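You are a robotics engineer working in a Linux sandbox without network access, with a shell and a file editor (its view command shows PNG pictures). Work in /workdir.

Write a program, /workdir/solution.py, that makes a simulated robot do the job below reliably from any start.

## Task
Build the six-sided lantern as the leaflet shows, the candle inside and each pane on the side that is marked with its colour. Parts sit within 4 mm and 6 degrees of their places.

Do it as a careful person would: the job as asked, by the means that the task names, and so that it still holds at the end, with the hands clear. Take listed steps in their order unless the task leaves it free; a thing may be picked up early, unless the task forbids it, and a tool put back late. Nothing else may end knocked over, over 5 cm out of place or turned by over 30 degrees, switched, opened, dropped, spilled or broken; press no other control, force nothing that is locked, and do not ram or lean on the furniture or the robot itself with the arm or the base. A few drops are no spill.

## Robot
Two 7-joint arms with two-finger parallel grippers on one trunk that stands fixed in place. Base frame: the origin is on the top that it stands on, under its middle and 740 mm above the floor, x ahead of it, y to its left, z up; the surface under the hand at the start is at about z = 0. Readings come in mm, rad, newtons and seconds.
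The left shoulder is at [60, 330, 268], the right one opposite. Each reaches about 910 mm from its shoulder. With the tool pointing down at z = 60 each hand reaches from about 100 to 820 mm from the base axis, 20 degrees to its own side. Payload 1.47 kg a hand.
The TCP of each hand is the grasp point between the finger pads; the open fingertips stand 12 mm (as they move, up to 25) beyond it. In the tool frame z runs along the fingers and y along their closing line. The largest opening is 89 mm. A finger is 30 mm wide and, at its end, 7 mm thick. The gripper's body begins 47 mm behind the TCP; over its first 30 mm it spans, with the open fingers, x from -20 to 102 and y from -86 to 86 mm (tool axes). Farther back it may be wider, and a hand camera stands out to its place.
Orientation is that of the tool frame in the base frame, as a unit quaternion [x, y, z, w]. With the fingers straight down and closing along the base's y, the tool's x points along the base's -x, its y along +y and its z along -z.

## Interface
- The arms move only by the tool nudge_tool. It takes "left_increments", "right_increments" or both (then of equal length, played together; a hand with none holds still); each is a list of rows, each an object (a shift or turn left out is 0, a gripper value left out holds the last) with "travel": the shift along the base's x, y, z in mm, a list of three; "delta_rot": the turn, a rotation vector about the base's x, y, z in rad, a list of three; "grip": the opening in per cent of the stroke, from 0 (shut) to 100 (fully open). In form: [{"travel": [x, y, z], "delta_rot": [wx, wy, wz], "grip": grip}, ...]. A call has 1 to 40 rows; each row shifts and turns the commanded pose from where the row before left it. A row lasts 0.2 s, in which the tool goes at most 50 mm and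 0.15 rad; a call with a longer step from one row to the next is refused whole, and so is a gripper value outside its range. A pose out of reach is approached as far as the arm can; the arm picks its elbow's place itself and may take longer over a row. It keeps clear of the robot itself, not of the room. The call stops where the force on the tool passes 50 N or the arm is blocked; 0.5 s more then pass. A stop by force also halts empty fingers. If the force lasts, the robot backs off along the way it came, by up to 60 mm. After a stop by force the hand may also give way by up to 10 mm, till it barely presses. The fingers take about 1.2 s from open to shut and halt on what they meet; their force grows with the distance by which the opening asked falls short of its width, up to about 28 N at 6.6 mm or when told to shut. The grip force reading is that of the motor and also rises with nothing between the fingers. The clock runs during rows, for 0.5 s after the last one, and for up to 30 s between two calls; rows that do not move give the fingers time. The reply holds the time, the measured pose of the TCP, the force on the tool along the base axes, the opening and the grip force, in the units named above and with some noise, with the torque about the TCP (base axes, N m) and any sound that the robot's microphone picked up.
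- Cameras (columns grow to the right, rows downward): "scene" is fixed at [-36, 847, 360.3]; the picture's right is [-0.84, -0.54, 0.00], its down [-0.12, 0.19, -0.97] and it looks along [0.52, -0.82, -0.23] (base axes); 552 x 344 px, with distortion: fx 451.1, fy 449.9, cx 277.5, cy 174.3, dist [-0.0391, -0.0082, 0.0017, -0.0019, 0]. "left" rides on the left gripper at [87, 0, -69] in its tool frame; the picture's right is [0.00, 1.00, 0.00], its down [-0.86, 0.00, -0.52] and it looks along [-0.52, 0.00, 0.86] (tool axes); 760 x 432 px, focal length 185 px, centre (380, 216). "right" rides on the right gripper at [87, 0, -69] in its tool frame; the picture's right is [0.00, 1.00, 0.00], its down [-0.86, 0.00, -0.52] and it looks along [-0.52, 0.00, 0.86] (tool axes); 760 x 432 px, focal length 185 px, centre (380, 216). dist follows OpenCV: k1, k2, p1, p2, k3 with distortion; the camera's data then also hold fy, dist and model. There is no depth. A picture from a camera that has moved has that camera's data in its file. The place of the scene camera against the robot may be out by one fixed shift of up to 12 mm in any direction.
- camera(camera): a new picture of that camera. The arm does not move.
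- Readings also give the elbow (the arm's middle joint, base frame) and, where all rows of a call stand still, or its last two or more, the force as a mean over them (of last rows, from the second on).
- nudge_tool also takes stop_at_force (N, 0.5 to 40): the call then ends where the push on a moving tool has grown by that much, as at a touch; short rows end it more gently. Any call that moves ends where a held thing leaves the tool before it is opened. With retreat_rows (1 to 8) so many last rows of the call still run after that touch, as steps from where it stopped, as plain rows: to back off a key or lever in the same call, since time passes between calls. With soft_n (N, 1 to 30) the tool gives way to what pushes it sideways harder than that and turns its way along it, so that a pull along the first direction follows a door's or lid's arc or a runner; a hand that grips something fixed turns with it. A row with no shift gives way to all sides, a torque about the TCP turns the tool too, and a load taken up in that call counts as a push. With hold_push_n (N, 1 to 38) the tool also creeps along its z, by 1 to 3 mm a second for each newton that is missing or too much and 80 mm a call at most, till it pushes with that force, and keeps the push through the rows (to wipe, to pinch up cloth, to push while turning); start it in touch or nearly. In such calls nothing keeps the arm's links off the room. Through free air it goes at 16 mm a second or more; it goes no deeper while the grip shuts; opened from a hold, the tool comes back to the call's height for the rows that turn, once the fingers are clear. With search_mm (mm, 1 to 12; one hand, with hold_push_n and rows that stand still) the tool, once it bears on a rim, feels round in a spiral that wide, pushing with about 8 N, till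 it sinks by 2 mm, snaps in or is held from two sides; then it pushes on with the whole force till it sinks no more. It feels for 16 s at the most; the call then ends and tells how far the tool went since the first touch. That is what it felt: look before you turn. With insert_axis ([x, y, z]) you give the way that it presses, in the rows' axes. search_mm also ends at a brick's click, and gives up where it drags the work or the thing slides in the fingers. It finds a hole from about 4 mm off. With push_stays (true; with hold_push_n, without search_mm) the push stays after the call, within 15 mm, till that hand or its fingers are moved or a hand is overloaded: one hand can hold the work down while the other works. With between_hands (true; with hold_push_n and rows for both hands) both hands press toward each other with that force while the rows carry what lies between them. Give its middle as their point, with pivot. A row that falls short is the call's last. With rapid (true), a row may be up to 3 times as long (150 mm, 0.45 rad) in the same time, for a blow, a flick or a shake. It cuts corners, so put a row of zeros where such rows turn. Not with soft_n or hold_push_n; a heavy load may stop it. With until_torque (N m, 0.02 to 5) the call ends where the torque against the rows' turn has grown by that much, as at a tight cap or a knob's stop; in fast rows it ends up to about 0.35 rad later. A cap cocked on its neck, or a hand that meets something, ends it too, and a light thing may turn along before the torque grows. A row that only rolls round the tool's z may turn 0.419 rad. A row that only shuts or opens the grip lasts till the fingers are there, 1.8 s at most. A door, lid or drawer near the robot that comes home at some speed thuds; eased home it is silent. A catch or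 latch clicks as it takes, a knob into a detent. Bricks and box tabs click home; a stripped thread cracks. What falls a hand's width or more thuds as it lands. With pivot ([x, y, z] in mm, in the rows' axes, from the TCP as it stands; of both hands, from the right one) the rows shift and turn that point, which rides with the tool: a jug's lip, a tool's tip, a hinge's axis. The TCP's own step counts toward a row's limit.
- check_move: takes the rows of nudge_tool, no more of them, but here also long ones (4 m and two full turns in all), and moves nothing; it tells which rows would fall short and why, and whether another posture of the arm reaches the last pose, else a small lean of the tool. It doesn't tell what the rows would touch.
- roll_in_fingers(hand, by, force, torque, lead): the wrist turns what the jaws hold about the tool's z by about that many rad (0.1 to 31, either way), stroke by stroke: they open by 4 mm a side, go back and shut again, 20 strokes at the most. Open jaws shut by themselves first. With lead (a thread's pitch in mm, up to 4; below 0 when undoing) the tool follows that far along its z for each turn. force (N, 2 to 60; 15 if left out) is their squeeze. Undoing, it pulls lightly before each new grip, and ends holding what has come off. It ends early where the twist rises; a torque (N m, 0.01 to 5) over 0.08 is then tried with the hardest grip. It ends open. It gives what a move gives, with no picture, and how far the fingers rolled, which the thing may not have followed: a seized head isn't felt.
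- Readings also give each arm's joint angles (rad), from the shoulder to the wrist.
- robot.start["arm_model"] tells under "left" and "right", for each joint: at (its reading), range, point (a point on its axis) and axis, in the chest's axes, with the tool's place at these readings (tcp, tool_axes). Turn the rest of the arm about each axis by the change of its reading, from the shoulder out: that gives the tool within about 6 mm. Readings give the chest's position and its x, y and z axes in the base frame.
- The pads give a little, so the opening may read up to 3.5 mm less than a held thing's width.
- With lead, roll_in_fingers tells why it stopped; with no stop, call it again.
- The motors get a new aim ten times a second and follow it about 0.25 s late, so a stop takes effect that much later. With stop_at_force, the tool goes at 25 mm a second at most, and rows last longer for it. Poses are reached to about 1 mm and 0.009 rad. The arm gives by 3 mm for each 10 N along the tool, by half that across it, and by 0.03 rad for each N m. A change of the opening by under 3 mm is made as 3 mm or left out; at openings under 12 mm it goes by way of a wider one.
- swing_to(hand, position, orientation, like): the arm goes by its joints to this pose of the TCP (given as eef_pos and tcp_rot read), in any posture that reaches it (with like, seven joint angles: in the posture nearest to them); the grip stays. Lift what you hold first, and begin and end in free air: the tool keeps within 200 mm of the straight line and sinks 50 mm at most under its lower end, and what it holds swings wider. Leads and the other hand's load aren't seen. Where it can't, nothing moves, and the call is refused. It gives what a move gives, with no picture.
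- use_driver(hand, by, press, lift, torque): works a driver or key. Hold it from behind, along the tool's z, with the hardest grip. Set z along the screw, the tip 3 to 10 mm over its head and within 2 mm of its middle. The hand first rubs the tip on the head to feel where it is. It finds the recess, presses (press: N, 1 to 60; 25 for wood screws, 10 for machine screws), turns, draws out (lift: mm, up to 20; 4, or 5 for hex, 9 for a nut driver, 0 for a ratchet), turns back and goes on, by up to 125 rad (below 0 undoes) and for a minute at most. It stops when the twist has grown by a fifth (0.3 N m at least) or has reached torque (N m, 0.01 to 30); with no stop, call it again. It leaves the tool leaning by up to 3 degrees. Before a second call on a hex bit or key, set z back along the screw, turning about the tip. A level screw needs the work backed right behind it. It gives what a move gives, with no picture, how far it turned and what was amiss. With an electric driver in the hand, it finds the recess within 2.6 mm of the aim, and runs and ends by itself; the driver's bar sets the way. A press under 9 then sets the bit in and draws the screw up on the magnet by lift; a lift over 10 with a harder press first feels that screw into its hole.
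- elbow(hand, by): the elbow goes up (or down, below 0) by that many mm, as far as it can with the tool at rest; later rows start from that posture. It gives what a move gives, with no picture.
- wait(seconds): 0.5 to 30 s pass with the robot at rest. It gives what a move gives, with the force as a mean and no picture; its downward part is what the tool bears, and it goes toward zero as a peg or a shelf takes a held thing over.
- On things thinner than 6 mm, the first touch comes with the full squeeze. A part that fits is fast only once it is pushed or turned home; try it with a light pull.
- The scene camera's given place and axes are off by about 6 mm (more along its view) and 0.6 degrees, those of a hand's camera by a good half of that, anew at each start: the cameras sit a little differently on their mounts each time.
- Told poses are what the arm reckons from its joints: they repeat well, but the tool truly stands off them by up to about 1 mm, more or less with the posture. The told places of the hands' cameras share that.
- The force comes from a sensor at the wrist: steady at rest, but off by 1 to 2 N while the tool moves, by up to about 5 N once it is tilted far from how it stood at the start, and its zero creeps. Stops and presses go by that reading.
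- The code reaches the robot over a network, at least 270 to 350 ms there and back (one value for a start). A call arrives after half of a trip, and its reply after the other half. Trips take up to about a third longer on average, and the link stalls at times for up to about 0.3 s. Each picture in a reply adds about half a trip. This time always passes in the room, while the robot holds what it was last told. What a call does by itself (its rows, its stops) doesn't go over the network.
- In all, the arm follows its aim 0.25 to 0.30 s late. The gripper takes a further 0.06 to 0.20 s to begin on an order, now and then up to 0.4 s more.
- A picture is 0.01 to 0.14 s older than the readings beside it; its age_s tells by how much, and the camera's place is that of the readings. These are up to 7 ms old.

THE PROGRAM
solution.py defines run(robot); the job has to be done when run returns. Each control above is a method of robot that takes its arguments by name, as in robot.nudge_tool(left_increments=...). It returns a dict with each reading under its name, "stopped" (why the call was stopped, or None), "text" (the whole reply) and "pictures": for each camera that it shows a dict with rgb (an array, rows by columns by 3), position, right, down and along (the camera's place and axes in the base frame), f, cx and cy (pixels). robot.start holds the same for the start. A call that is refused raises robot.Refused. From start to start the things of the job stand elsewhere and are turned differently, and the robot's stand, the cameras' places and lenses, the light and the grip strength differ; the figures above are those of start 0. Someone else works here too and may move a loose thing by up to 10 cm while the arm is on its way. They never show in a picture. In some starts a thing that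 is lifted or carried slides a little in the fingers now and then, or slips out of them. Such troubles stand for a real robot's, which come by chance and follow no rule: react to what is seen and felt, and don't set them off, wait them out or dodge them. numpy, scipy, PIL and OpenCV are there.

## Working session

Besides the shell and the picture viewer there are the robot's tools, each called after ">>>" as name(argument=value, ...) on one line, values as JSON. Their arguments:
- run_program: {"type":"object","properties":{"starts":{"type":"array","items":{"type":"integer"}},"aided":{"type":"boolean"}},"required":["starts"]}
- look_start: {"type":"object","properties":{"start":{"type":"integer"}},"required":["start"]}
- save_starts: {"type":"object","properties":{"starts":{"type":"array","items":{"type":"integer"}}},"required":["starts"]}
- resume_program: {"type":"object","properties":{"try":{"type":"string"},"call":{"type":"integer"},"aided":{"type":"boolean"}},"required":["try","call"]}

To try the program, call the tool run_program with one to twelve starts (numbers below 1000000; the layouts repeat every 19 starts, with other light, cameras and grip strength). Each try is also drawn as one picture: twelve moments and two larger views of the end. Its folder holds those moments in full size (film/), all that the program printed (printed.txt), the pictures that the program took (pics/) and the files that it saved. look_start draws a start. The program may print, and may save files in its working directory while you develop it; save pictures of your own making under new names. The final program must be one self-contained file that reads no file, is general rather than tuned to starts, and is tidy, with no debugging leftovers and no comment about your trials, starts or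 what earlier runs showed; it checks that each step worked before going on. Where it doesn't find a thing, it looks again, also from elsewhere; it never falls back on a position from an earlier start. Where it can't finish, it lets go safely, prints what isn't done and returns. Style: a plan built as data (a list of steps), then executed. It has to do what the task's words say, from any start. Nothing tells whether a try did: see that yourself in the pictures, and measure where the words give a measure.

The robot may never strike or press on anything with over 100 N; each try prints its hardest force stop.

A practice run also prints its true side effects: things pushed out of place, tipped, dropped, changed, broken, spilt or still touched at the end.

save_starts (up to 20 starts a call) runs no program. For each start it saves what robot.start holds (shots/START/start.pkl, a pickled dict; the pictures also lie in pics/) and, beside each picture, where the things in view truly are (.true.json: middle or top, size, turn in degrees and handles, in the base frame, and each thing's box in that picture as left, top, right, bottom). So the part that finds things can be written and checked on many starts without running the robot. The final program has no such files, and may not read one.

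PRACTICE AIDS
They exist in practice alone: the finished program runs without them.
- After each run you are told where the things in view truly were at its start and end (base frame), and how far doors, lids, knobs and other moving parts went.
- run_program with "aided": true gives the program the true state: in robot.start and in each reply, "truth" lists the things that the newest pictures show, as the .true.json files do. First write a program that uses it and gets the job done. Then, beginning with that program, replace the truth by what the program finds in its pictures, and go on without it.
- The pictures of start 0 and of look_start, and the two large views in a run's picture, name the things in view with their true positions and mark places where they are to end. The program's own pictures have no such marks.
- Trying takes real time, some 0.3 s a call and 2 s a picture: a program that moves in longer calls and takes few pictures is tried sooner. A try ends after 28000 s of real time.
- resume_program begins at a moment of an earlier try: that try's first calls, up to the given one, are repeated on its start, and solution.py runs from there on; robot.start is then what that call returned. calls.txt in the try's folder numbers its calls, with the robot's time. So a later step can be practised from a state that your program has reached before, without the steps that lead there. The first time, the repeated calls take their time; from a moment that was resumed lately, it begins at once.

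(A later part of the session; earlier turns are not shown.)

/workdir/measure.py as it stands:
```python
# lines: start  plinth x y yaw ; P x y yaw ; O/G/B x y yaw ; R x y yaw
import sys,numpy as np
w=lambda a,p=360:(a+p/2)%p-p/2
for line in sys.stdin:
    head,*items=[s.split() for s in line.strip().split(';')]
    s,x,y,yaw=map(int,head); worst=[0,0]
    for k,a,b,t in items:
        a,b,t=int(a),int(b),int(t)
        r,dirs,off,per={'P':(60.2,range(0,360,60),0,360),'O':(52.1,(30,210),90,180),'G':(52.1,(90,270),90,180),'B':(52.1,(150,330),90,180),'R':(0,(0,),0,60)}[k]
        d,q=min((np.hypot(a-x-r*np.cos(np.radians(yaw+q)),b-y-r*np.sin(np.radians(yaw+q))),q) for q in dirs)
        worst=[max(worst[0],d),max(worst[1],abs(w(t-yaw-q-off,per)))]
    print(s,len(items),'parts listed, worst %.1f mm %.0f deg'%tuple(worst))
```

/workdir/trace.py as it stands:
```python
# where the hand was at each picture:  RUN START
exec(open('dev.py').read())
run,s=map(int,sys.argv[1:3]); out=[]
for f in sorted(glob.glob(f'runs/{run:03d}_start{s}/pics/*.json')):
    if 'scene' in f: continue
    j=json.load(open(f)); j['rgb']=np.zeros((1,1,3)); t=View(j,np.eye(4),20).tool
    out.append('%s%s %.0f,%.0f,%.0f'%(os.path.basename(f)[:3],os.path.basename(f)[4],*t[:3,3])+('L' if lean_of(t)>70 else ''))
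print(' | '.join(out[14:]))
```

>>> run_program(starts=[158,157,154,141,142,143,144,145,146,147])

```text
start 158: the program ran to its end; ended at 924 s after 473 calls; force stops 0; side effects: none; picture: runs/080_start158/film.png
truly, at the start (base frame, mm): lantern plinth middle [409.0, -71.0, 11.0], turned 174.0 degrees; lantern post middle [284.0, 264.0, 70.0], turned -82.0 degrees; lantern post middle [292.0, 210.0, 70.0], turned -82.0 degrees; lantern post middle [301.0, 156.0, 70.0], turned -82.0 degrees; lantern post middle [344.0, 273.0, 70.0], turned -82.0 degrees; lantern post middle [352.0, 219.0, 70.0], turned -82.0 degrees; lantern post middle [360.0, 164.0, 70.0], turned -82.0 degrees; orange pane middle [265.0, -212.0, 62.0], turned -113.0 degrees; green pane middle [316.0, -233.0, 62.0], turned -113.0 degrees; blue pane middle [232.0, -289.0, 62.0], turned -113.0 degrees; orange pane middle [333.0, -332.0, 62.0], turned -113.0 degrees; green pane middle [363.0, -254.0, 62.0], turned -113.0 degrees; blue pane middle [283.0, -311.0, 62.0], turned -113.0 degrees; flameless votive middle [118.0, 237.0, 34.0], turned 164.0 degrees; lantern roof middle [567.0, 307.0, 51.0], turned -74.0 degrees; post holder middle [322.0, 214.0, 11.0], turned -82.0 degrees
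truly, at the end (base frame, mm): lantern plinth middle [409.0, -71.0, 11.0], turned 174.0 degrees; lantern post middle [349.0, -65.0, 70.0], turned 175.0 degrees; lantern post middle [384.0, -16.0, 70.0], turned 113.0 degrees; lantern post middle [433.0, -126.0, 70.0], turned -66.0 degrees; lantern post middle [373.0, -120.0, 70.0], turned -127.0 degrees; lantern post middle [468.0, -78.0, 70.0], turned -6.0 degrees; orange pane middle [361.0, -92.0, 76.0], turned -66.0 degrees; green pane middle [403.0, -123.0, 76.0], turned 174.0 degrees; blue pane middle [451.0, -102.0, 76.0], turned -127.0 degrees; blue pane middle [366.0, -41.0, 76.0], turned -126.0 degrees; lantern roof middle [409.0, -72.0, 173.0], turned -126.0 degrees; pane holder middle [297.0, -271.0, 12.0], turned -113.0 degrees; post holder middle [322.0, 214.0, 11.0], turned -82.0 degrees; leaflet middle [644.0, -83.0, 133.0], turned -81.0 degrees
The lantern is built.

start 157: the program ran to its end; ended at 866 s after 460 calls; force stops 0; side effects: none; picture: runs/080_start157/film.png
truly, at the start (base frame, mm): lantern plinth middle [319.0, 146.0, 11.0], turned 169.0 degrees; lantern post middle [209.0, 437.0, 70.0], turned -73.0 degrees; lantern post middle [225.0, 385.0, 70.0], turned -73.0 degrees; lantern post middle [241.0, 332.0, 70.0], turned -73.0 degrees; lantern post middle [266.0, 455.0, 70.0], turned -73.0 degrees; lantern post middle [283.0, 402.0, 70.0], turned -73.0 degrees; lantern post middle [299.0, 350.0, 70.0], turned -73.0 degrees; orange pane middle [353.0, -1.0, 62.0], turned -109.0 degrees; green pane middle [404.0, -19.0, 62.0], turned -109.0 degrees; blue pane middle [325.0, -80.0, 62.0], turned -109.0 degrees; orange pane middle [429.0, -117.0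, 62.0], turned -109.0 degrees; green pane middle [453.0, -36.0, 62.0], turned -109.0 degrees; blue pane middle [377.0, -98.0, 62.0], turned -109.0 degrees; flameless votive middle [139.0, 134.0, 34.0], turned -145.0 degrees; lantern roof middle [451.0, 418.0, 51.0], turned 23.0 degrees; pane holder middle [389.0, -58.0, 12.0], turned -109.0 degrees
truly, at the end (base frame, mm): lantern plinth middle [320.0, 146.0, 11.0], turned 169.0 degrees; lantern post middle [339.0, 89.0, 70.0], turned -71.0 degrees; lantern post middle [280.0, 100.0, 70.0], turned -131.0 degrees; lantern post middle [261.0, 157.0, 70.0], turned 169.0 degrees; lantern post middle [379.0, 135.0, 70.0], turned -11.0 degrees; lantern post middle [300.0, 203.0, 70.0], turned 108.0 degrees; lantern post middle [359.0, 191.0, 70.0], turned 49.0 degrees; green pane middle [310.0, 94.0, 76.0], turned -11.0 degrees; blue pane middle [359.0, 112.0, 76.0], turned -130.0 degrees; green pane middle [329.0, 197.0, 76.0], turned -10.0 degrees; blue pane middle [281.0, 180.0, 76.0], turned -131.0 degrees; lantern roof middle [319.0, 145.0, 173.0], turned -11.0 degrees; post holder middle [254.0, 393.0, 11.0], turned -73.0 degrees; leaflet middle [609.0, 45.0, 133.0], turned -93.0 degrees; pane holder middle [389.0, -58.0, 12.0], turned -109.0 degrees
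The lantern is built.

start 154: the program ran to its end; ended at 913 s after 471 calls; force stops 0; side effects: none; picture: runs/080_start154/film.png
truly, at the start (base frame, mm): lantern plinth middle [276.0, 156.0, 11.0], turned 23.0 degrees; lantern post middle [235.0, 421.0, 70.0], turned -90.0 degrees; lantern post middle [234.0, 366.0, 70.0], turned -90.0 degrees; lantern post middle [234.0, 311.0, 70.0], turned -90.0 degrees; lantern post middle [295.0, 421.0, 70.0], turned -90.0 degrees; lantern post middle [294.0, 366.0, 70.0], turned -90.0 degrees; lantern post middle [294.0, 311.0, 70.0], turned -90.0 degrees; orange pane middle [238.0, -1.0, 62.0], turned -100.0 degrees; green pane middle [293.0, -10.0, 62.0], turned -100.0 degrees; blue pane middle [224.0, -84.0, 62.0], turned -100.0 degrees; orange pane middle [333.0, -102.0, 62.0], turned -100.0 degrees; green pane middle [343.0, -19.0, 62.0], turned -100.0 degrees; blue pane middle [279.0, -93.0, 62.0], turned -100.0 degrees; flameless votive middle [419.0, 41.0, 34.0], turned 80.0 degrees; lantern roof middle [476.0, 462.0, 51.0], turned 178.0 degrees; leaflet middle [629.0, 100.0, 133.0], turned -90.0 degrees
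truly, at the end (base frame, mm): lantern plinth middle [276.0, 156.0, 11.0], turned 23.0 degrees; lantern post middle [228.0, 192.0, 70.0], turned 142.0 degrees; lantern post middle [268.0, 97.0, 70.0], turned -97.0 degrees; lantern post middle [221.0, 133.0, 70.0], turned -157.0 degrees; lantern post middle [324.0, 119.0, 70.0], turned -37.0 degrees; lantern post middle [331.0, 179.0, 70.0], turned 24.0 degrees; lantern post middle [283.0, 215.0, 70.0], turned 82.0 degrees; orange pane middle [307.0, 197.0, 76.0], turned -37.0 degrees; green pane middle [296.0, 108.0, 76.0], turned 22.0 degrees; blue pane middle [328.0, 150.0, 76.0], turned -97.0 degrees; orange pane middle [245.0, 115.0, 76.0], turned -37.0 degrees; green pane middle [256.0, 204.0, 76.0], turned 23.0 degrees; blue pane middle [225.0, 163.0, 76.0], turned -97.0 degrees; lantern roof middle [277.0, 155.0, 173.0], turned 143.0 degrees; post holder middle [264.0, 366.0, 11.0], turned -90.0 degrees; leaflet middle [629.0, 100.0, 133.0], turned -90.0 degrees
The lantern is built.

start 141: the program ran to its end; ended at 888 s after 440 calls; force stops 0; side effects: none; picture: runs/080_start141/film.png
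truly, at the start (base frame, mm): lantern plinth middle [350.0, 128.0, 11.0], turned 157.0 degrees; lantern post middle [218.0, 467.0, 70.0], turned -105.0 degrees; lantern post middle [204.0, 414.0, 70.0], turned -105.0 degrees; lantern post middle [190.0, 361.0, 70.0], turned -105.0 degrees; lantern post middle [276.0, 452.0, 70.0], turned -105.0 degrees; lantern post middle [262.0, 399.0, 70.0], turned -105.0 degrees; lantern post middle [248.0, 345.0, 70.0], turned -105.0 degrees; orange pane middle [255.0, -46.0, 62.0], turned -92.0 degrees; green pane middle [310.0, -48.0, 62.0], turned -92.0 degrees; blue pane middle [252.0, -130.0, 62.0], turned -92.0 degrees; orange pane middle [362.0, -134.0, 62.0], turned -92.0 degrees; green pane middle [361.0, -49.0, 62.0], turned -92.0 degrees; blue pane middle [307.0, -132.0, 62.0], turned -92.0 degrees; flameless votive middle [178.0, 163.0, 34.0], turned -93.0 degrees; lantern roof middle [428.0, 441.0, 51.0], turned -54.0 degrees; leaflet middle [579.0, 100.0, 133.0], turned -90.0 degrees
truly, at the end (base frame, mm): lantern plinth middle [350.0, 128.0, 11.0], turned 157.0 degrees; lantern post middle [357.0, 69.0, 70.0], turned -84.0 degrees; lantern post middle [302.0, 92.0, 70.0], turned -143.0 degrees; lantern post middle [406.0, 104.0, 70.0], turned -24.0 degrees; lantern post middle [399.0, 164.0, 70.0], turned 37.0 degrees; lantern post middle [295.0, 152.0, 70.0], turned 157.0 degrees; orange pane middle [299.0, 122.0, 76.0], turned -82.0 degrees; green pane middle [330.0, 81.0, 76.0], turned 157.0 degrees; blue pane middle [382.0, 87.0, 76.0], turned -143.0 degrees; lantern roof middle [351.0, 128.0, 173.0], turned -84.0 degrees; leaflet middle [579.0, 100.0, 133.0], turned -90.0 degrees; post holder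 middle [233.0, 406.0, 11.0], turned -105.0 degrees; pane holder middle [306.0, -90.0, 12.0], turned -92.0 degrees
The lantern is built.

start 142: the program ran to its end; ended at 855 s after 451 calls; force stops 0; side effects: none; picture: runs/080_start142/film.png
truly, at the start (base frame, mm): lantern plinth middle [408.0, 75.0, 11.0], turned -164.0 degrees; lantern post middle [197.0, 290.0, 70.0], turned -88.0 degrees; lantern post middle [199.0, 235.0, 70.0], turned -88.0 degrees; lantern post middle [201.0, 180.0, 70.0], turned -88.0 degrees; lantern post middle [257.0, 292.0, 70.0], turned -88.0 degrees; lantern post middle [259.0, 237.0, 70.0], turned -88.0 degrees; lantern post middle [261.0, 183.0, 70.0], turned -88.0 degrees; orange pane middle [312.0, -177.0, 62.0], turned -78.0 degrees; green pane middle [366.0, -165.0, 62.0], turned -78.0 degrees; blue pane middle [330.0, -259.0, 62.0], turned -78.0 degrees; orange pane middle [438.0, -236.0, 62.0], turned -78.0 degrees; green pane middle [416.0, -154.0, 62.0], turned -78.0 degrees; blue pane middle [384.0, -247.0, 62.0], turned -78.0 degrees; flameless votive middle [307.0, -58.0, 34.0], turned 55.0 degrees; lantern roof middle [457.0, 312.0, 51.0], turned -81.0 degrees; post holder middle [229.0, 236.0, 11.0], turned -88.0 degrees
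truly, at the end (base frame, mm): lantern plinth middle [408.0, 75.0, 11.0], turned -164.0 degrees; lantern post middle [350.0, 59.0, 70.0], turned -164.0 degrees; lantern post middle [393.0, 17.0, 70.0], turned -104.0 degrees; lantern post middle [451.0, 34.0, 70.0], turned -45.0 degrees; lantern post middle [364.0, 117.0, 70.0], turned 136.0 degrees; lantern post middle [422.0, 134.0, 70.0], turned 77.0 degrees; lantern post middle [466.0, 92.0, 70.0], turned 16.0 degrees; orange pane middle [372.0, 38.0, 76.0], turned -44.0 degrees; green pane middle [422.0, 26.0, 76.0], turned -163.0 degrees; blue pane middle [458.0, 63.0, 76.0], turned -104.0 degrees; orange pane middle [444.0, 113.0, 76.0], turned -44.0 degrees; green pane middle [393.0, 125.0, 76.0], turned -164.0 degrees; blue pane middle [357.0, 88.0, 76.0], turned -103.0 degrees; lantern roof middle [408.0, 75.0, 173.0], turned -104.0 degrees; pane holder middle [374.0, -207.0, 12.0], turned -78.0 degrees; post holder middle [229.0, 236.0, 11.0], turned -88.0 degrees
The lantern is built.

start 143: the program ran to its end; ended at 948 s after 477 calls; force stops 0; side effects: none; picture: runs/080_start143/film.png
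truly, at the start (base frame, mm): lantern plinth middle [368.0, 31.0, 11.0], turned -42.0 degrees; lantern post middle [194.0, 331.0, 70.0], turned -104.0 degrees; lantern post middle [180.0, 277.0, 70.0], turned -104.0 degrees; lantern post middle [167.0, 224.0, 70.0], turned -104.0 degrees; lantern post middle [252.0, 316.0, 70.0], turned -104.0 degrees; lantern post middle [238.0, 263.0, 70.0], turned -104.0 degrees; lantern post middle [225.0, 209.0, 70.0], turned -104.0 degrees; orange pane middle [242.0, -158.0, 62.0], turned -84.0 degrees; green pane middle [297.0, -153.0, 62.0], turned -84.0 degrees; blue pane middle [250.0, -242.0, 62.0], turned -84.0 degrees; orange pane middle [360.0, -231.0, 62.0], turned -84.0 degrees; green pane middle [348.0, -148.0, 62.0], turned -84.0 degrees; blue pane middle [305.0, -236.0, 62.0], turned -84.0 degrees; flameless votive middle [214.0, -41.0, 34.0], turned 155.0 degrees; lantern roof middle [415.0, 375.0, 51.0], turned -116.0 degrees; leaflet middle [625.0, -124.0, 133.0], turned -90.0 degrees
truly, at the end (base frame, mm): lantern plinth middle [368.0, 31.0, 11.0], turned -42.0 degrees; lantern post middle [323.0, 72.0, 70.0], turned 138.0 degrees; lantern post middle [310.0, 13.0, 70.0], turned -162.0 degrees; lantern post middle [355.0, -28.0, 70.0], turned -102.0 degrees; lantern post middle [425.0, 50.0, 70.0], turned 18.0 degrees; lantern post middle [380.0, 90.0, 70.0], turned 78.0 degrees; lantern post middle [412.0, -9.0, 70.0], turned -42.0 degrees; orange pane middle [317.0, 43.0, 76.0], turned -102.0 degrees; green pane middle [333.0, -7.0, 76.0], turned -42.0 degrees; blue pane middle [384.0, -18.0, 76.0], turned -163.0 degrees; orange pane middle [418.0, 20.0, 76.0], turned -101.0 degrees; green pane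 middle [403.0, 69.0, 76.0], turned -42.0 degrees; blue pane middle [352.0, 81.0, 76.0], turned -162.0 degrees; lantern roof middle [369.0, 31.0, 173.0], turned -162.0 degrees; pane holder middle [298.0, -195.0, 12.0], turned -85.0 degrees; leaflet middle [625.0, -124.0, 133.0], turned -90.0 degrees
The lantern is built.

start 144: the program ran to its end; ended at 914 s after 463 calls; force stops 0; side effects: none; picture: runs/080_start144/film.png
truly, at the start (base frame, mm): lantern plinth middle [206.0, -37.0, 11.0], turned 73.0 degrees; lantern post middle [289.0, 243.0, 70.0], turned -82.0 degrees; lantern post middle [297.0, 188.0, 70.0], turned -82.0 degrees; lantern post middle [305.0, 134.0, 70.0], turned -82.0 degrees; lantern post middle [348.0, 252.0, 70.0], turned -82.0 degrees; lantern post middle [356.0, 197.0, 70.0], turned -82.0 degrees; lantern post middle [364.0, 143.0, 70.0], turned -82.0 degrees; orange pane middle [269.0, -251.0, 62.0], turned -76.0 degrees; green pane middle [323.0, -238.0, 62.0], turned -76.0 degrees; blue pane middle [290.0, -332.0, 62.0], turned -76.0 degrees; orange pane middle [397.0, -305.0, 62.0], turned -76.0 degrees; green pane middle [373.0, -225.0, 62.0], turned -76.0 degrees; blue pane middle [343.0, -319.0, 62.0], turned -76.0 degrees; flameless votive middle [405.0, 43.0, 34.0], turned -82.0 degrees; lantern roof middle [535.0, 220.0, 51.0], turned 3.0 degrees; leaflet middle [580.0, -199.0, 133.0], turned -95.0 degrees
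truly, at the end (base frame, mm): lantern plinth middle [206.0, -36.0, 11.0], turned 72.0 degrees; lantern post middle [165.0, 9.0, 70.0], turned 133.0 degrees; lantern post middle [247.0, -80.0, 70.0], turned -47.0 degrees; lantern post middle [188.0, -93.0, 70.0], turned -107.0 degrees; lantern post middle [147.0, -49.0, 70.0], turned -168.0 degrees; lantern post middle [224.0, 22.0, 70.0], turned 72.0 degrees; lantern post middle [265.0, -23.0, 70.0], turned 13.0 degrees; orange pane middle [217.0, -87.0, 76.0], turned -167.0 degrees; green pane middle [256.0, -52.0, 76.0], turned -108.0 degrees; blue pane middle [244.0, 0.0, 76.0], turned 132.0 degrees; orange pane middle [195.0, 16.0, 76.0], turned 12.0 degrees; green pane middle [156.0, -20.0, 76.0], turned -108.0 degrees; lantern roof middle [206.0, -37.0, 173.0], turned -48.0 degrees; leaflet middle [580.0, -199.0, 133.0], turned -95.0 degrees; pane holder middle [331.0, -279.0, 12.0], turned -76.0 degrees; post holder middle [326.0, 193.0, 11.0], turned -82.0 degrees
The lantern is built.

start 145: the program ran to its end; ended at 1061 s after 533 calls; force stops 0; side effects: none; picture: runs/080_start145/film.png
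truly, at the start (base frame, mm): lantern plinth middle [347.0, 21.0, 11.0], turned -101.0 degrees; lantern post middle [222.0, 305.0, 70.0], turned -73.0 degrees; lantern post middle [239.0, 252.0, 70.0], turned -73.0 degrees; lantern post middle [255.0, 199.0, 70.0], turned -73.0 degrees; lantern post middle [280.0, 322.0, 70.0], turned -73.0 degrees; lantern post middle [296.0, 270.0, 70.0], turned -73.0 degrees; lantern post middle [312.0, 217.0, 70.0], turned -73.0 degrees; orange pane middle [264.0, -172.0, 62.0], turned -81.0 degrees; green pane middle [319.0, -163.0, 62.0], turned -81.0 degrees; blue pane middle [278.0, -255.0, 62.0], turned -81.0 degrees; orange pane middle [387.0, -237.0, 62.0], turned -81.0 degrees; green pane middle [369.0, -155.0, 62.0], turned -81.0 degrees; blue pane middle [332.0, -246.0, 62.0], turned -81.0 degrees; flameless votive middle [200.0, 47.0, 34.0], turned -19.0 degrees; lantern roof middle [593.0, 288.0, 51.0], turned -41.0 degrees; leaflet middle [579.0, -77.0, 133.0], turned -99.0 degrees
truly, at the end (base frame, mm): lantern plinth middle [347.0, 21.0, 11.0], turned -101.0 degrees; lantern post middle [290.0, 1.0, 70.0], turned -159.0 degrees; lantern post middle [301.0, 61.0, 70.0], turned 140.0 degrees; lantern post middle [403.0, 41.0, 70.0], turned 19.0 degrees; lantern post middle [358.0, 80.0, 70.0], turned 79.0 degrees; lantern post middle [336.0, -38.0, 70.0], turned -101.0 degrees; lantern post middle [393.0, -18.0, 70.0], turned -41.0 degrees; orange pane middle [365.0, -28.0, 76.0], turned -161.0 degrees; green pane middle [398.0, 12.0, 76.0], turned -100.0 degrees; blue pane middle [380.0, 61.0, 76.0], turned -41.0 degrees; orange pane middle [330.0, 71.0, 76.0], turned -161.0 degrees; green pane middle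 [295.0, 31.0, 76.0], turned -101.0 degrees; blue pane middle [314.0, -18.0, 76.0], turned -41.0 degrees; lantern roof middle [347.0, 21.0, 173.0], turned -101.0 degrees; pane holder middle [324.0, -205.0, 12.0], turned -81.0 degrees; post holder middle [266.0, 261.0, 11.0], turned -73.0 degrees
post: the left arm did not get there (stopped in row 12 (left hand): the held thing left the tool; the commanded pose is now the measured one)
The lantern is built.

start 146: the program ran to its end; ended at 1430 s after 728 calls; force stops 0; side effects: none; picture: runs/080_start146/film.png
truly, at the start (base frame, mm): lantern plinth middle [367.0, 56.0, 11.0], turned 112.0 degrees; lantern post middle [108.0, 210.0, 70.0], turned -77.0 degrees; lantern post middle [121.0, 157.0, 70.0], turned -77.0 degrees; lantern post middle [133.0, 103.0, 70.0], turned -77.0 degrees; lantern post middle [166.0, 224.0, 70.0], turned -77.0 degrees; lantern post middle [179.0, 171.0, 70.0], turned -77.0 degrees; lantern post middle [192.0, 117.0, 70.0], turned -77.0 degrees; orange pane middle [317.0, -120.0, 62.0], turned -100.0 degrees; green pane middle [371.0, -130.0, 62.0], turned -100.0 degrees; blue pane middle [302.0, -203.0, 62.0], turned -100.0 degrees; orange pane middle [410.0, -223.0, 62.0], turned -100.0 degrees; green pane middle [422.0, -139.0, 62.0], turned -100.0 degrees; blue pane middle [356.0, -213.0, 62.0], turned -100.0 degrees; flameless votive middle [215.0, -73.0, 34.0], turned 22.0 degrees; lantern roof middle [448.0, 380.0, 51.0], turned -110.0 degrees; pane holder middle [362.0, -171.0, 12.0], turned -100.0 degrees
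truly, at the end (base frame, mm): lantern plinth middle [367.0, 56.0, 11.0], turned 112.0 degrees; lantern post middle [389.0, 1.0, 70.0], turned -68.0 degrees; lantern post middle [426.0, 48.0, 70.0], turned -8.0 degrees; lantern post middle [330.0, 10.0, 70.0], turned -129.0 degrees; orange pane middle [408.0, 25.0, 76.0], turned -129.0 degrees; blue pane middle [359.0, 5.0, 76.0], turned 171.0 degrees; lantern roof middle [367.0, 55.0, 173.0], turned 172.0 degrees; pane holder middle [361.0, -171.0, 12.0], turned -100.0 degrees; leaflet middle [589.0, -16.0, 133.0], turned -87.0 degrees
post: the left arm did not get there (stopped in row 12 (left hand): the held thing left the tool; the commanded pose is now the measured one)
The lantern is built.

start 147: the program ran to its end; ended at 909 s after 465 calls; force stops 0; side effects: none; picture: runs/080_start147/film.png
truly, at the start (base frame, mm): lantern plinth middle [260.0, -1.0, 11.0], turned 85.0 degrees; lantern post middle [280.0, 283.0, 70.0], turned -112.0 degrees; lantern post middle [259.0, 232.0, 70.0], turned -112.0 degrees; lantern post middle [239.0, 181.0, 70.0], turned -112.0 degrees; lantern post middle [336.0, 260.0, 70.0], turned -112.0 degrees; lantern post middle [315.0, 209.0, 70.0], turned -112.0 degrees; lantern post middle [294.0, 158.0, 70.0], turned -112.0 degrees; orange pane middle [279.0, -224.0, 62.0], turned -68.0 degrees; green pane middle [331.0, -203.0, 62.0], turned -68.0 degrees; blue pane middle [310.0, -302.0, 62.0], turned -68.0 degrees; orange pane middle [413.0, -261.0, 62.0], turned -68.0 degrees; green pane middle [378.0, -184.0, 62.0], turned -68.0 degrees; blue pane middle [362.0, -281.0, 62.0], turned -68.0 degrees; flameless votive middle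 [427.0, -94.0, 34.0], turned 175.0 degrees; lantern roof middle [532.0, 325.0, 51.0], turned 134.0 degrees; pane holder middle [344.0, -243.0, 12.0], turned -68.0 degrees
truly, at the end (base frame, mm): lantern plinth middle [260.0, -1.0, 11.0], turned 85.0 degrees; lantern post middle [205.0, -26.0, 70.0], turned -154.0 degrees; lantern post middle [210.0, 33.0, 70.0], turned 146.0 degrees; lantern post middle [255.0, -60.0, 70.0], turned -94.0 degrees; lantern post middle [314.0, 25.0, 70.0], turned 26.0 degrees; lantern post middle [264.0, 59.0, 70.0], turned 84.0 degrees; lantern post middle [309.0, -34.0, 70.0], turned -34.0 degrees; orange pane middle [282.0, -47.0, 76.0], turned -155.0 degrees; green pane middle [311.0, -4.0, 76.0], turned -94.0 degrees; orange pane middle [237.0, 47.0, 76.0], turned 26.0 degrees; green pane middle [207.0, 4.0, 76.0], turned -95.0 degrees; lantern roof middle [260.0, -1.0, 173.0], turned 86.0 degrees; pane holder middle [344.0, -243.0, 12.0], turned -68.0 degrees; post holder middle [287.0, 220.0, 11.0], turned -112.0 degrees; leaflet middle [582.0, -48.0, 133.0], turned -88.0 degrees
The lantern is built.
```

```bash
cd /workdir && export OMP_NUM_THREADS=1 && python measure.py <<'E'
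158 409 -71 174;P 349 -65 175;P 384 -16 113;P 433 -126 -66;P 373 -120 -127;P 468 -78 -6;O 361 -92 -66;G 403 -123 174;B 451 -102 -127;B 366 -41 -126;R 409 -72 -126
157 320 146 169;P 339 89 -71;P 280 100 -131;P 261 157 169;P 379 135 -11;P 300 203 108;P 359 191 49;G 310 94 -11;B 359 112 -130;G 329 197 -10;B 281 180 -131;R 319 145 -11
154 276 156 23;P 228 192 142;P 268 97 -97;P 221 133 -157;P 324 119 -37;P 331 179 24;P 283 215 82;O 307 197 -37;G 296 108 22;B 328 150 -97;O 245 115 -37;G 256 204 23;B 225 163 -97;R 277 155 143
141 350 128 157;P 357 69 -84;P 302 92 -143;P 406 104 -24;P 399 164 37;P 295 152 157;O 299 122 -82;G 330 81 157;B 382 87 -143;R 351 128 -84
142 408 75 -164;P 350 59 -164;P 393 17 -104;P 451 34 -45;P 364 117 136;P 422 134 77;P 466 92 16;O 372 38 -44;G 422 26 -163;B 458 63 -104;O 444 113 -44;G 393 125 -164;B 357 88 -103;R 408 75 -104
143 368 31 -42;P 323 72 138;P 310 13 -162;P 355 -28 -102;P 425 50 18;P 380 90 78;P 412 -9 -42;O 317 43 -102;G 333 -7 -42;B 384 -18 -163;O 418 20 -101;G 403 69 -42;B 352 81 -162;R 369 31 -162
144 206 -36 72;P 165 9 133;P 247 -80 -47;P 188 -93 -107;P 147 -49 -168;P 224 22 72;P 265 -23 13;O 217 -87 -167;G 256 -52 -108;B 244 0 132;O 195 16 12;G 156 -20 -108;R 206 -37 -48
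145 347 21 -101;P 290 1 -159;P 301 61 140;P 403 41 19;P 358 80 79;P 336 -38 -101;P 393 -18 -41;O 365 -28 -161;G 398 12 -100;B 380 61 -41;O 330 71 -161;G 295 31 -101;B 314 -18 -41;R 347 21 -101
146 367 56 112;P 389 1 -68;P 426 48 -8;P 330 10 -129;O 408 25 -129;B 359 5 171;R 367 55 172
147 260 -1 85;P 205 -26 -154;P 210 33 146;P 255 -60 -94;P 314 25 26;P 264 59 84;P 309 -34 -34;O 282 -47 -155;G 311 -4 -94;O 237 47 26;G 207 4 -95;R 260 -1 86
E
python chk.py 80 158:409:-71 157:320:146 154:276:156 141:350:128 142:408:75 143:368:31 144:206:-36 145:347:21 146:367:56 147:260:-1; for s in 158 157 154 141 142 143 144 145 146 147; do echo $s $(python trace.py 80 $s | grep -c L) $(grep -c -i "leant\|thud" runs/080_start$s/printed.txt); done; cat chk.py | head -30
```

```text
158 10 parts listed, worst 1.1 mm 1 deg
157 11 parts listed, worst 1.4 mm 1 deg
154 13 parts listed, worst 1.4 mm 1 deg
141 9 parts listed, worst 1.0 mm 1 deg
142 13 parts listed, worst 1.1 mm 1 deg
143 13 parts listed, worst 1.2 mm 1 deg
144 12 parts listed, worst 1.3 mm 1 deg
145 13 parts listed, worst 1.4 mm 2 deg
146 6 parts listed, worst 1.4 mm 1 deg
147 11 parts listed, worst 1.8 mm 1 deg
158 0 0
157 0 0
154 0 0
141 0 0
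142 0 0
143 1 0
144 1 0
145 1 0
146 1 0
147 0 0
# top views of the finished frame before the roof:  RUN START:X:Y ...
exec(open('dev.py').read())
from PIL import Image
run=int(sys.argv[1]); ims=[]
def load(f):
    j=json.load(open(f[:-4]+'.json')); j['rgb']=np.array(Image.open(f).convert('RGB'))
    return View(j,np.eye(4),20)
for a in sys.argv[2:]:
    s,x,y=map(int,a.split(':'))
    Fs=sorted(f for f in glob.glob(f'runs/{run:03d}_start{s}/pics/*.png') if 'scene' not in f)
    V=[load(f) for f in Fs[-16:]]
    d=np.array([np.hypot(*(v.tool[:2,3]-[x,y])) for v in V])
    k=len(V)-1
    while d[k]<160: k-=1        # roof being set
    far=k
    while d[k]>160: k-=1        # roof being fetched
    for v in (V[k],V[far+1]):
        m=cv2.resize(v.rgb[...,::-1],None,fx=2,fy=2,interpolation=cv2.INTER_CUBIC)
        m=crop(v,m,[[x,y,60]],2,(310,300)); cv2.putText(m,str(s),(3,20),0,0.7,(0,0,255),2); ims.append(m)
tile(ims,4)
```

View /workdir/v.png

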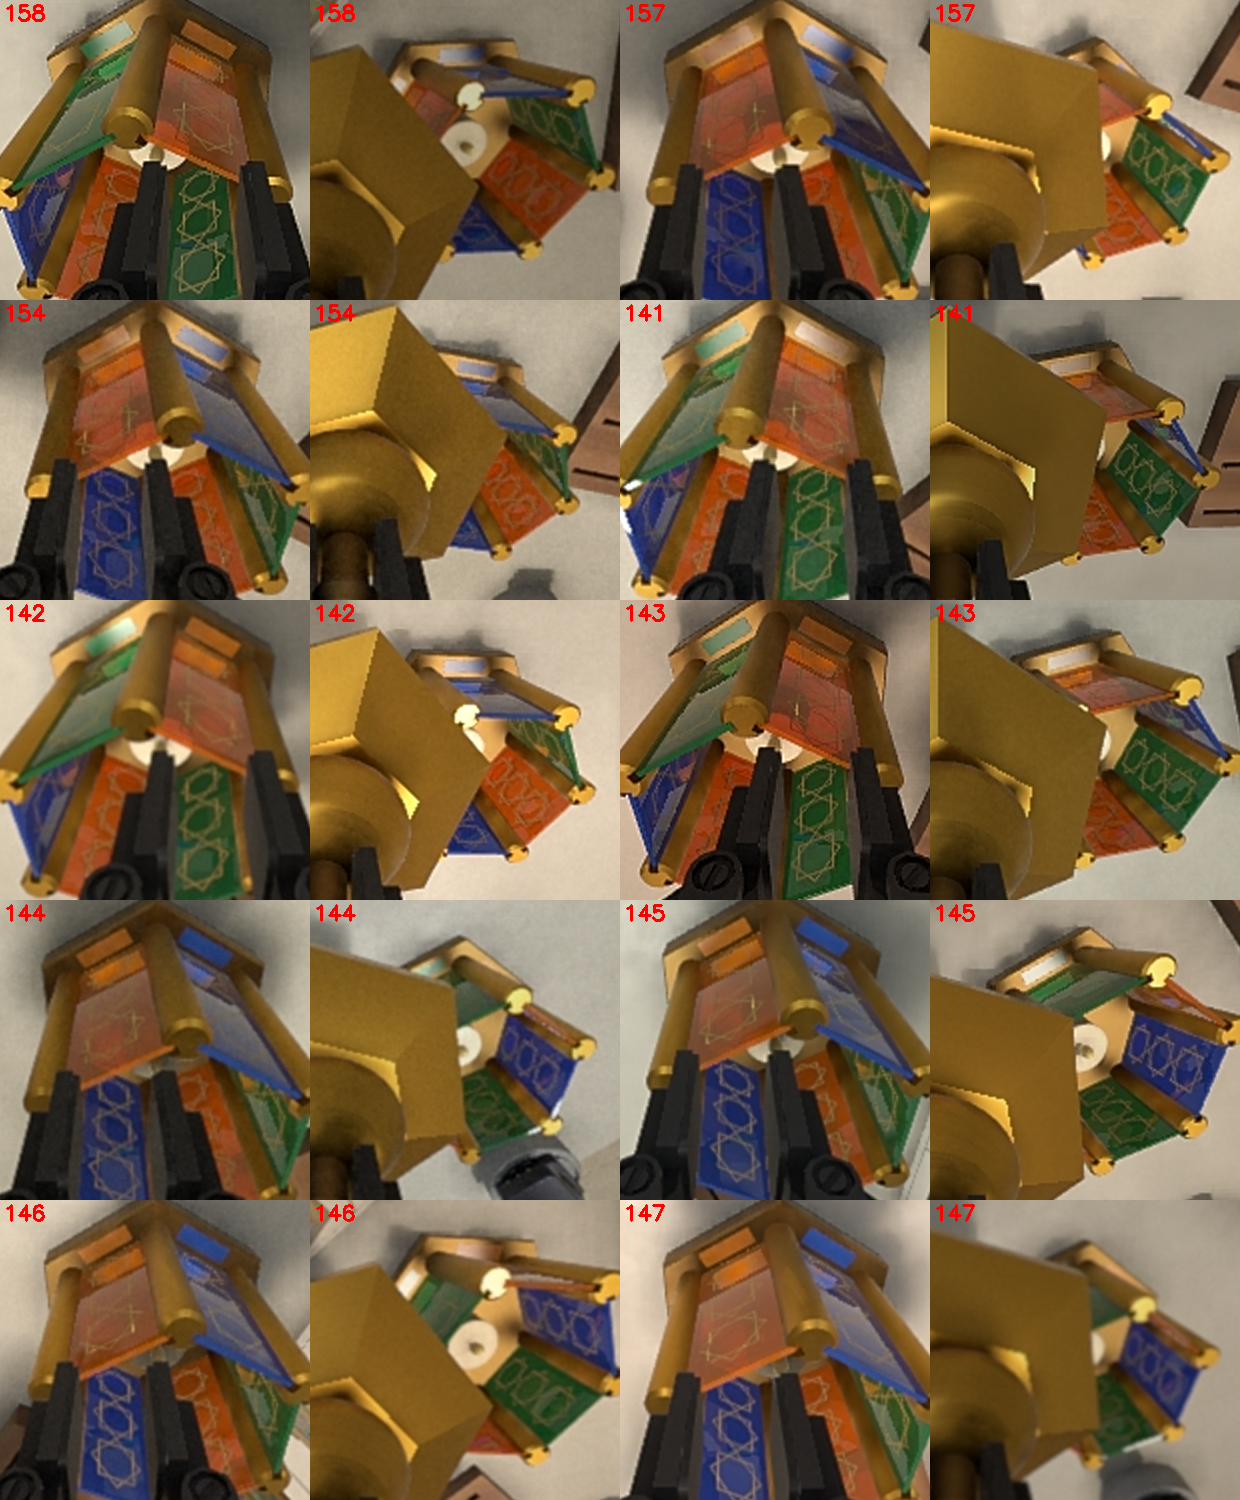

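View /workdir/runs/080_start146/film.png

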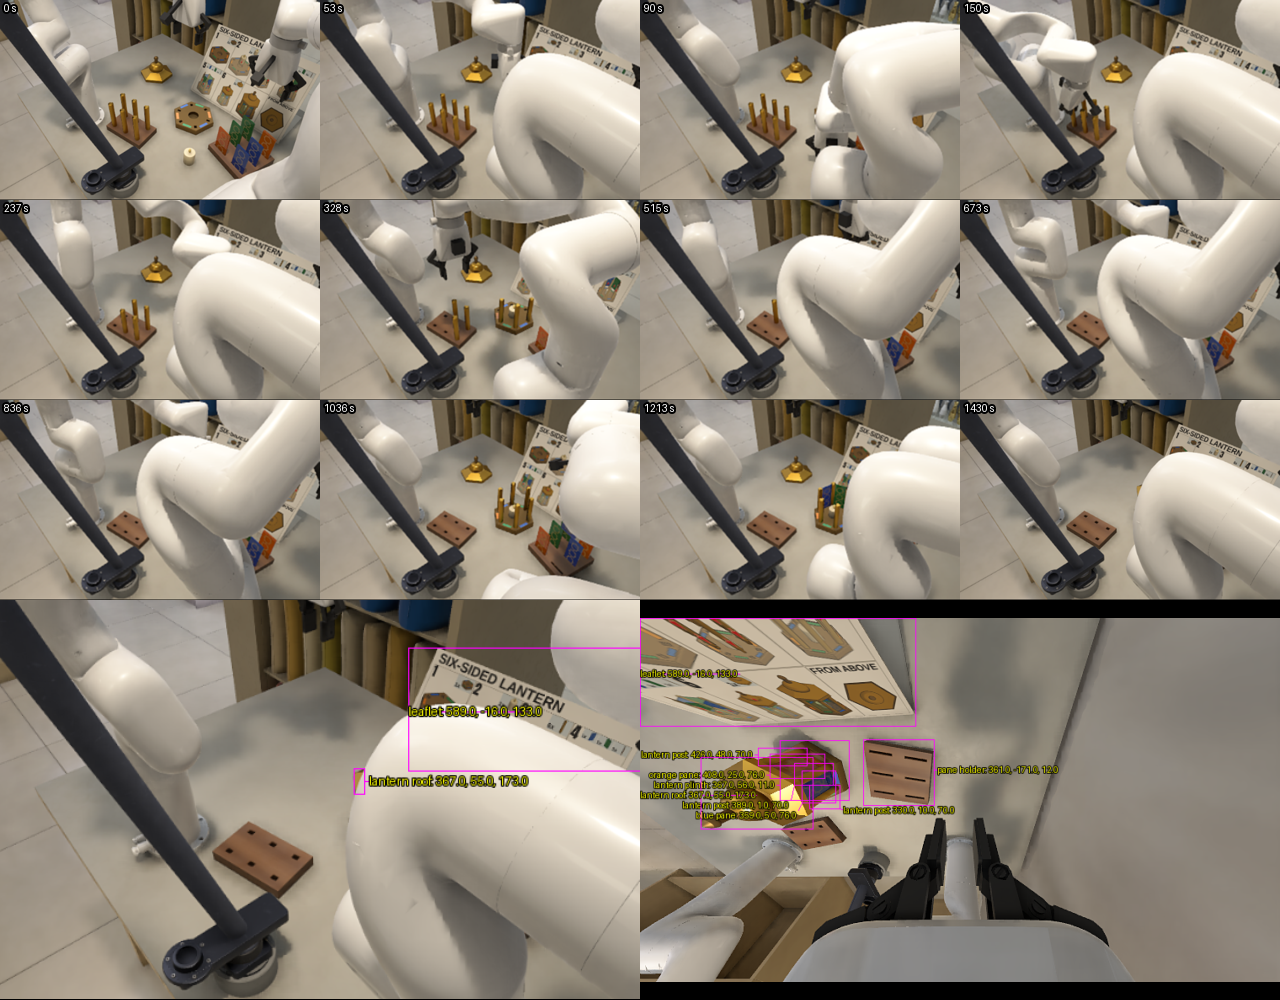

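```bash
cd /workdir && cmp solution.py sol_v38.py && cmp solution.py runs/080_start146/solution.py && echo identical; grep -n -i "open(\|pickle\|truth\|debug\|start [0-9]\|trial run\|imwrite" solution.py; grep -n "print(" solution.py; python trace.py 80 146 | cut -c1-160 | head -30
```

```text
identical
843:def way_into_the_open(at):
1017:        up, down = way_into_the_open(self.at), way_into_the_open(goal)[::-1]
1077:            self.follow(through(way_into_the_open(self.at), step=25))
2011:                print(f"{name_of(part.colour, part.kind.name)}: {trouble}")
2036:                print(trouble)
2050:        print(f"Stopped: {trouble}.")
2053:    print(f"Not done: {left}." if to_do else "The lantern is built.")
046r 214,-76,200 | 049r 216,-74,92 | 064r 367,54,280 | 069r 367,55,73 | 077r 366,56,109 | 088l 108,210,200 | 090l 108,209,165 | 106l 389,1,280 | 111l 390,-0,139
```

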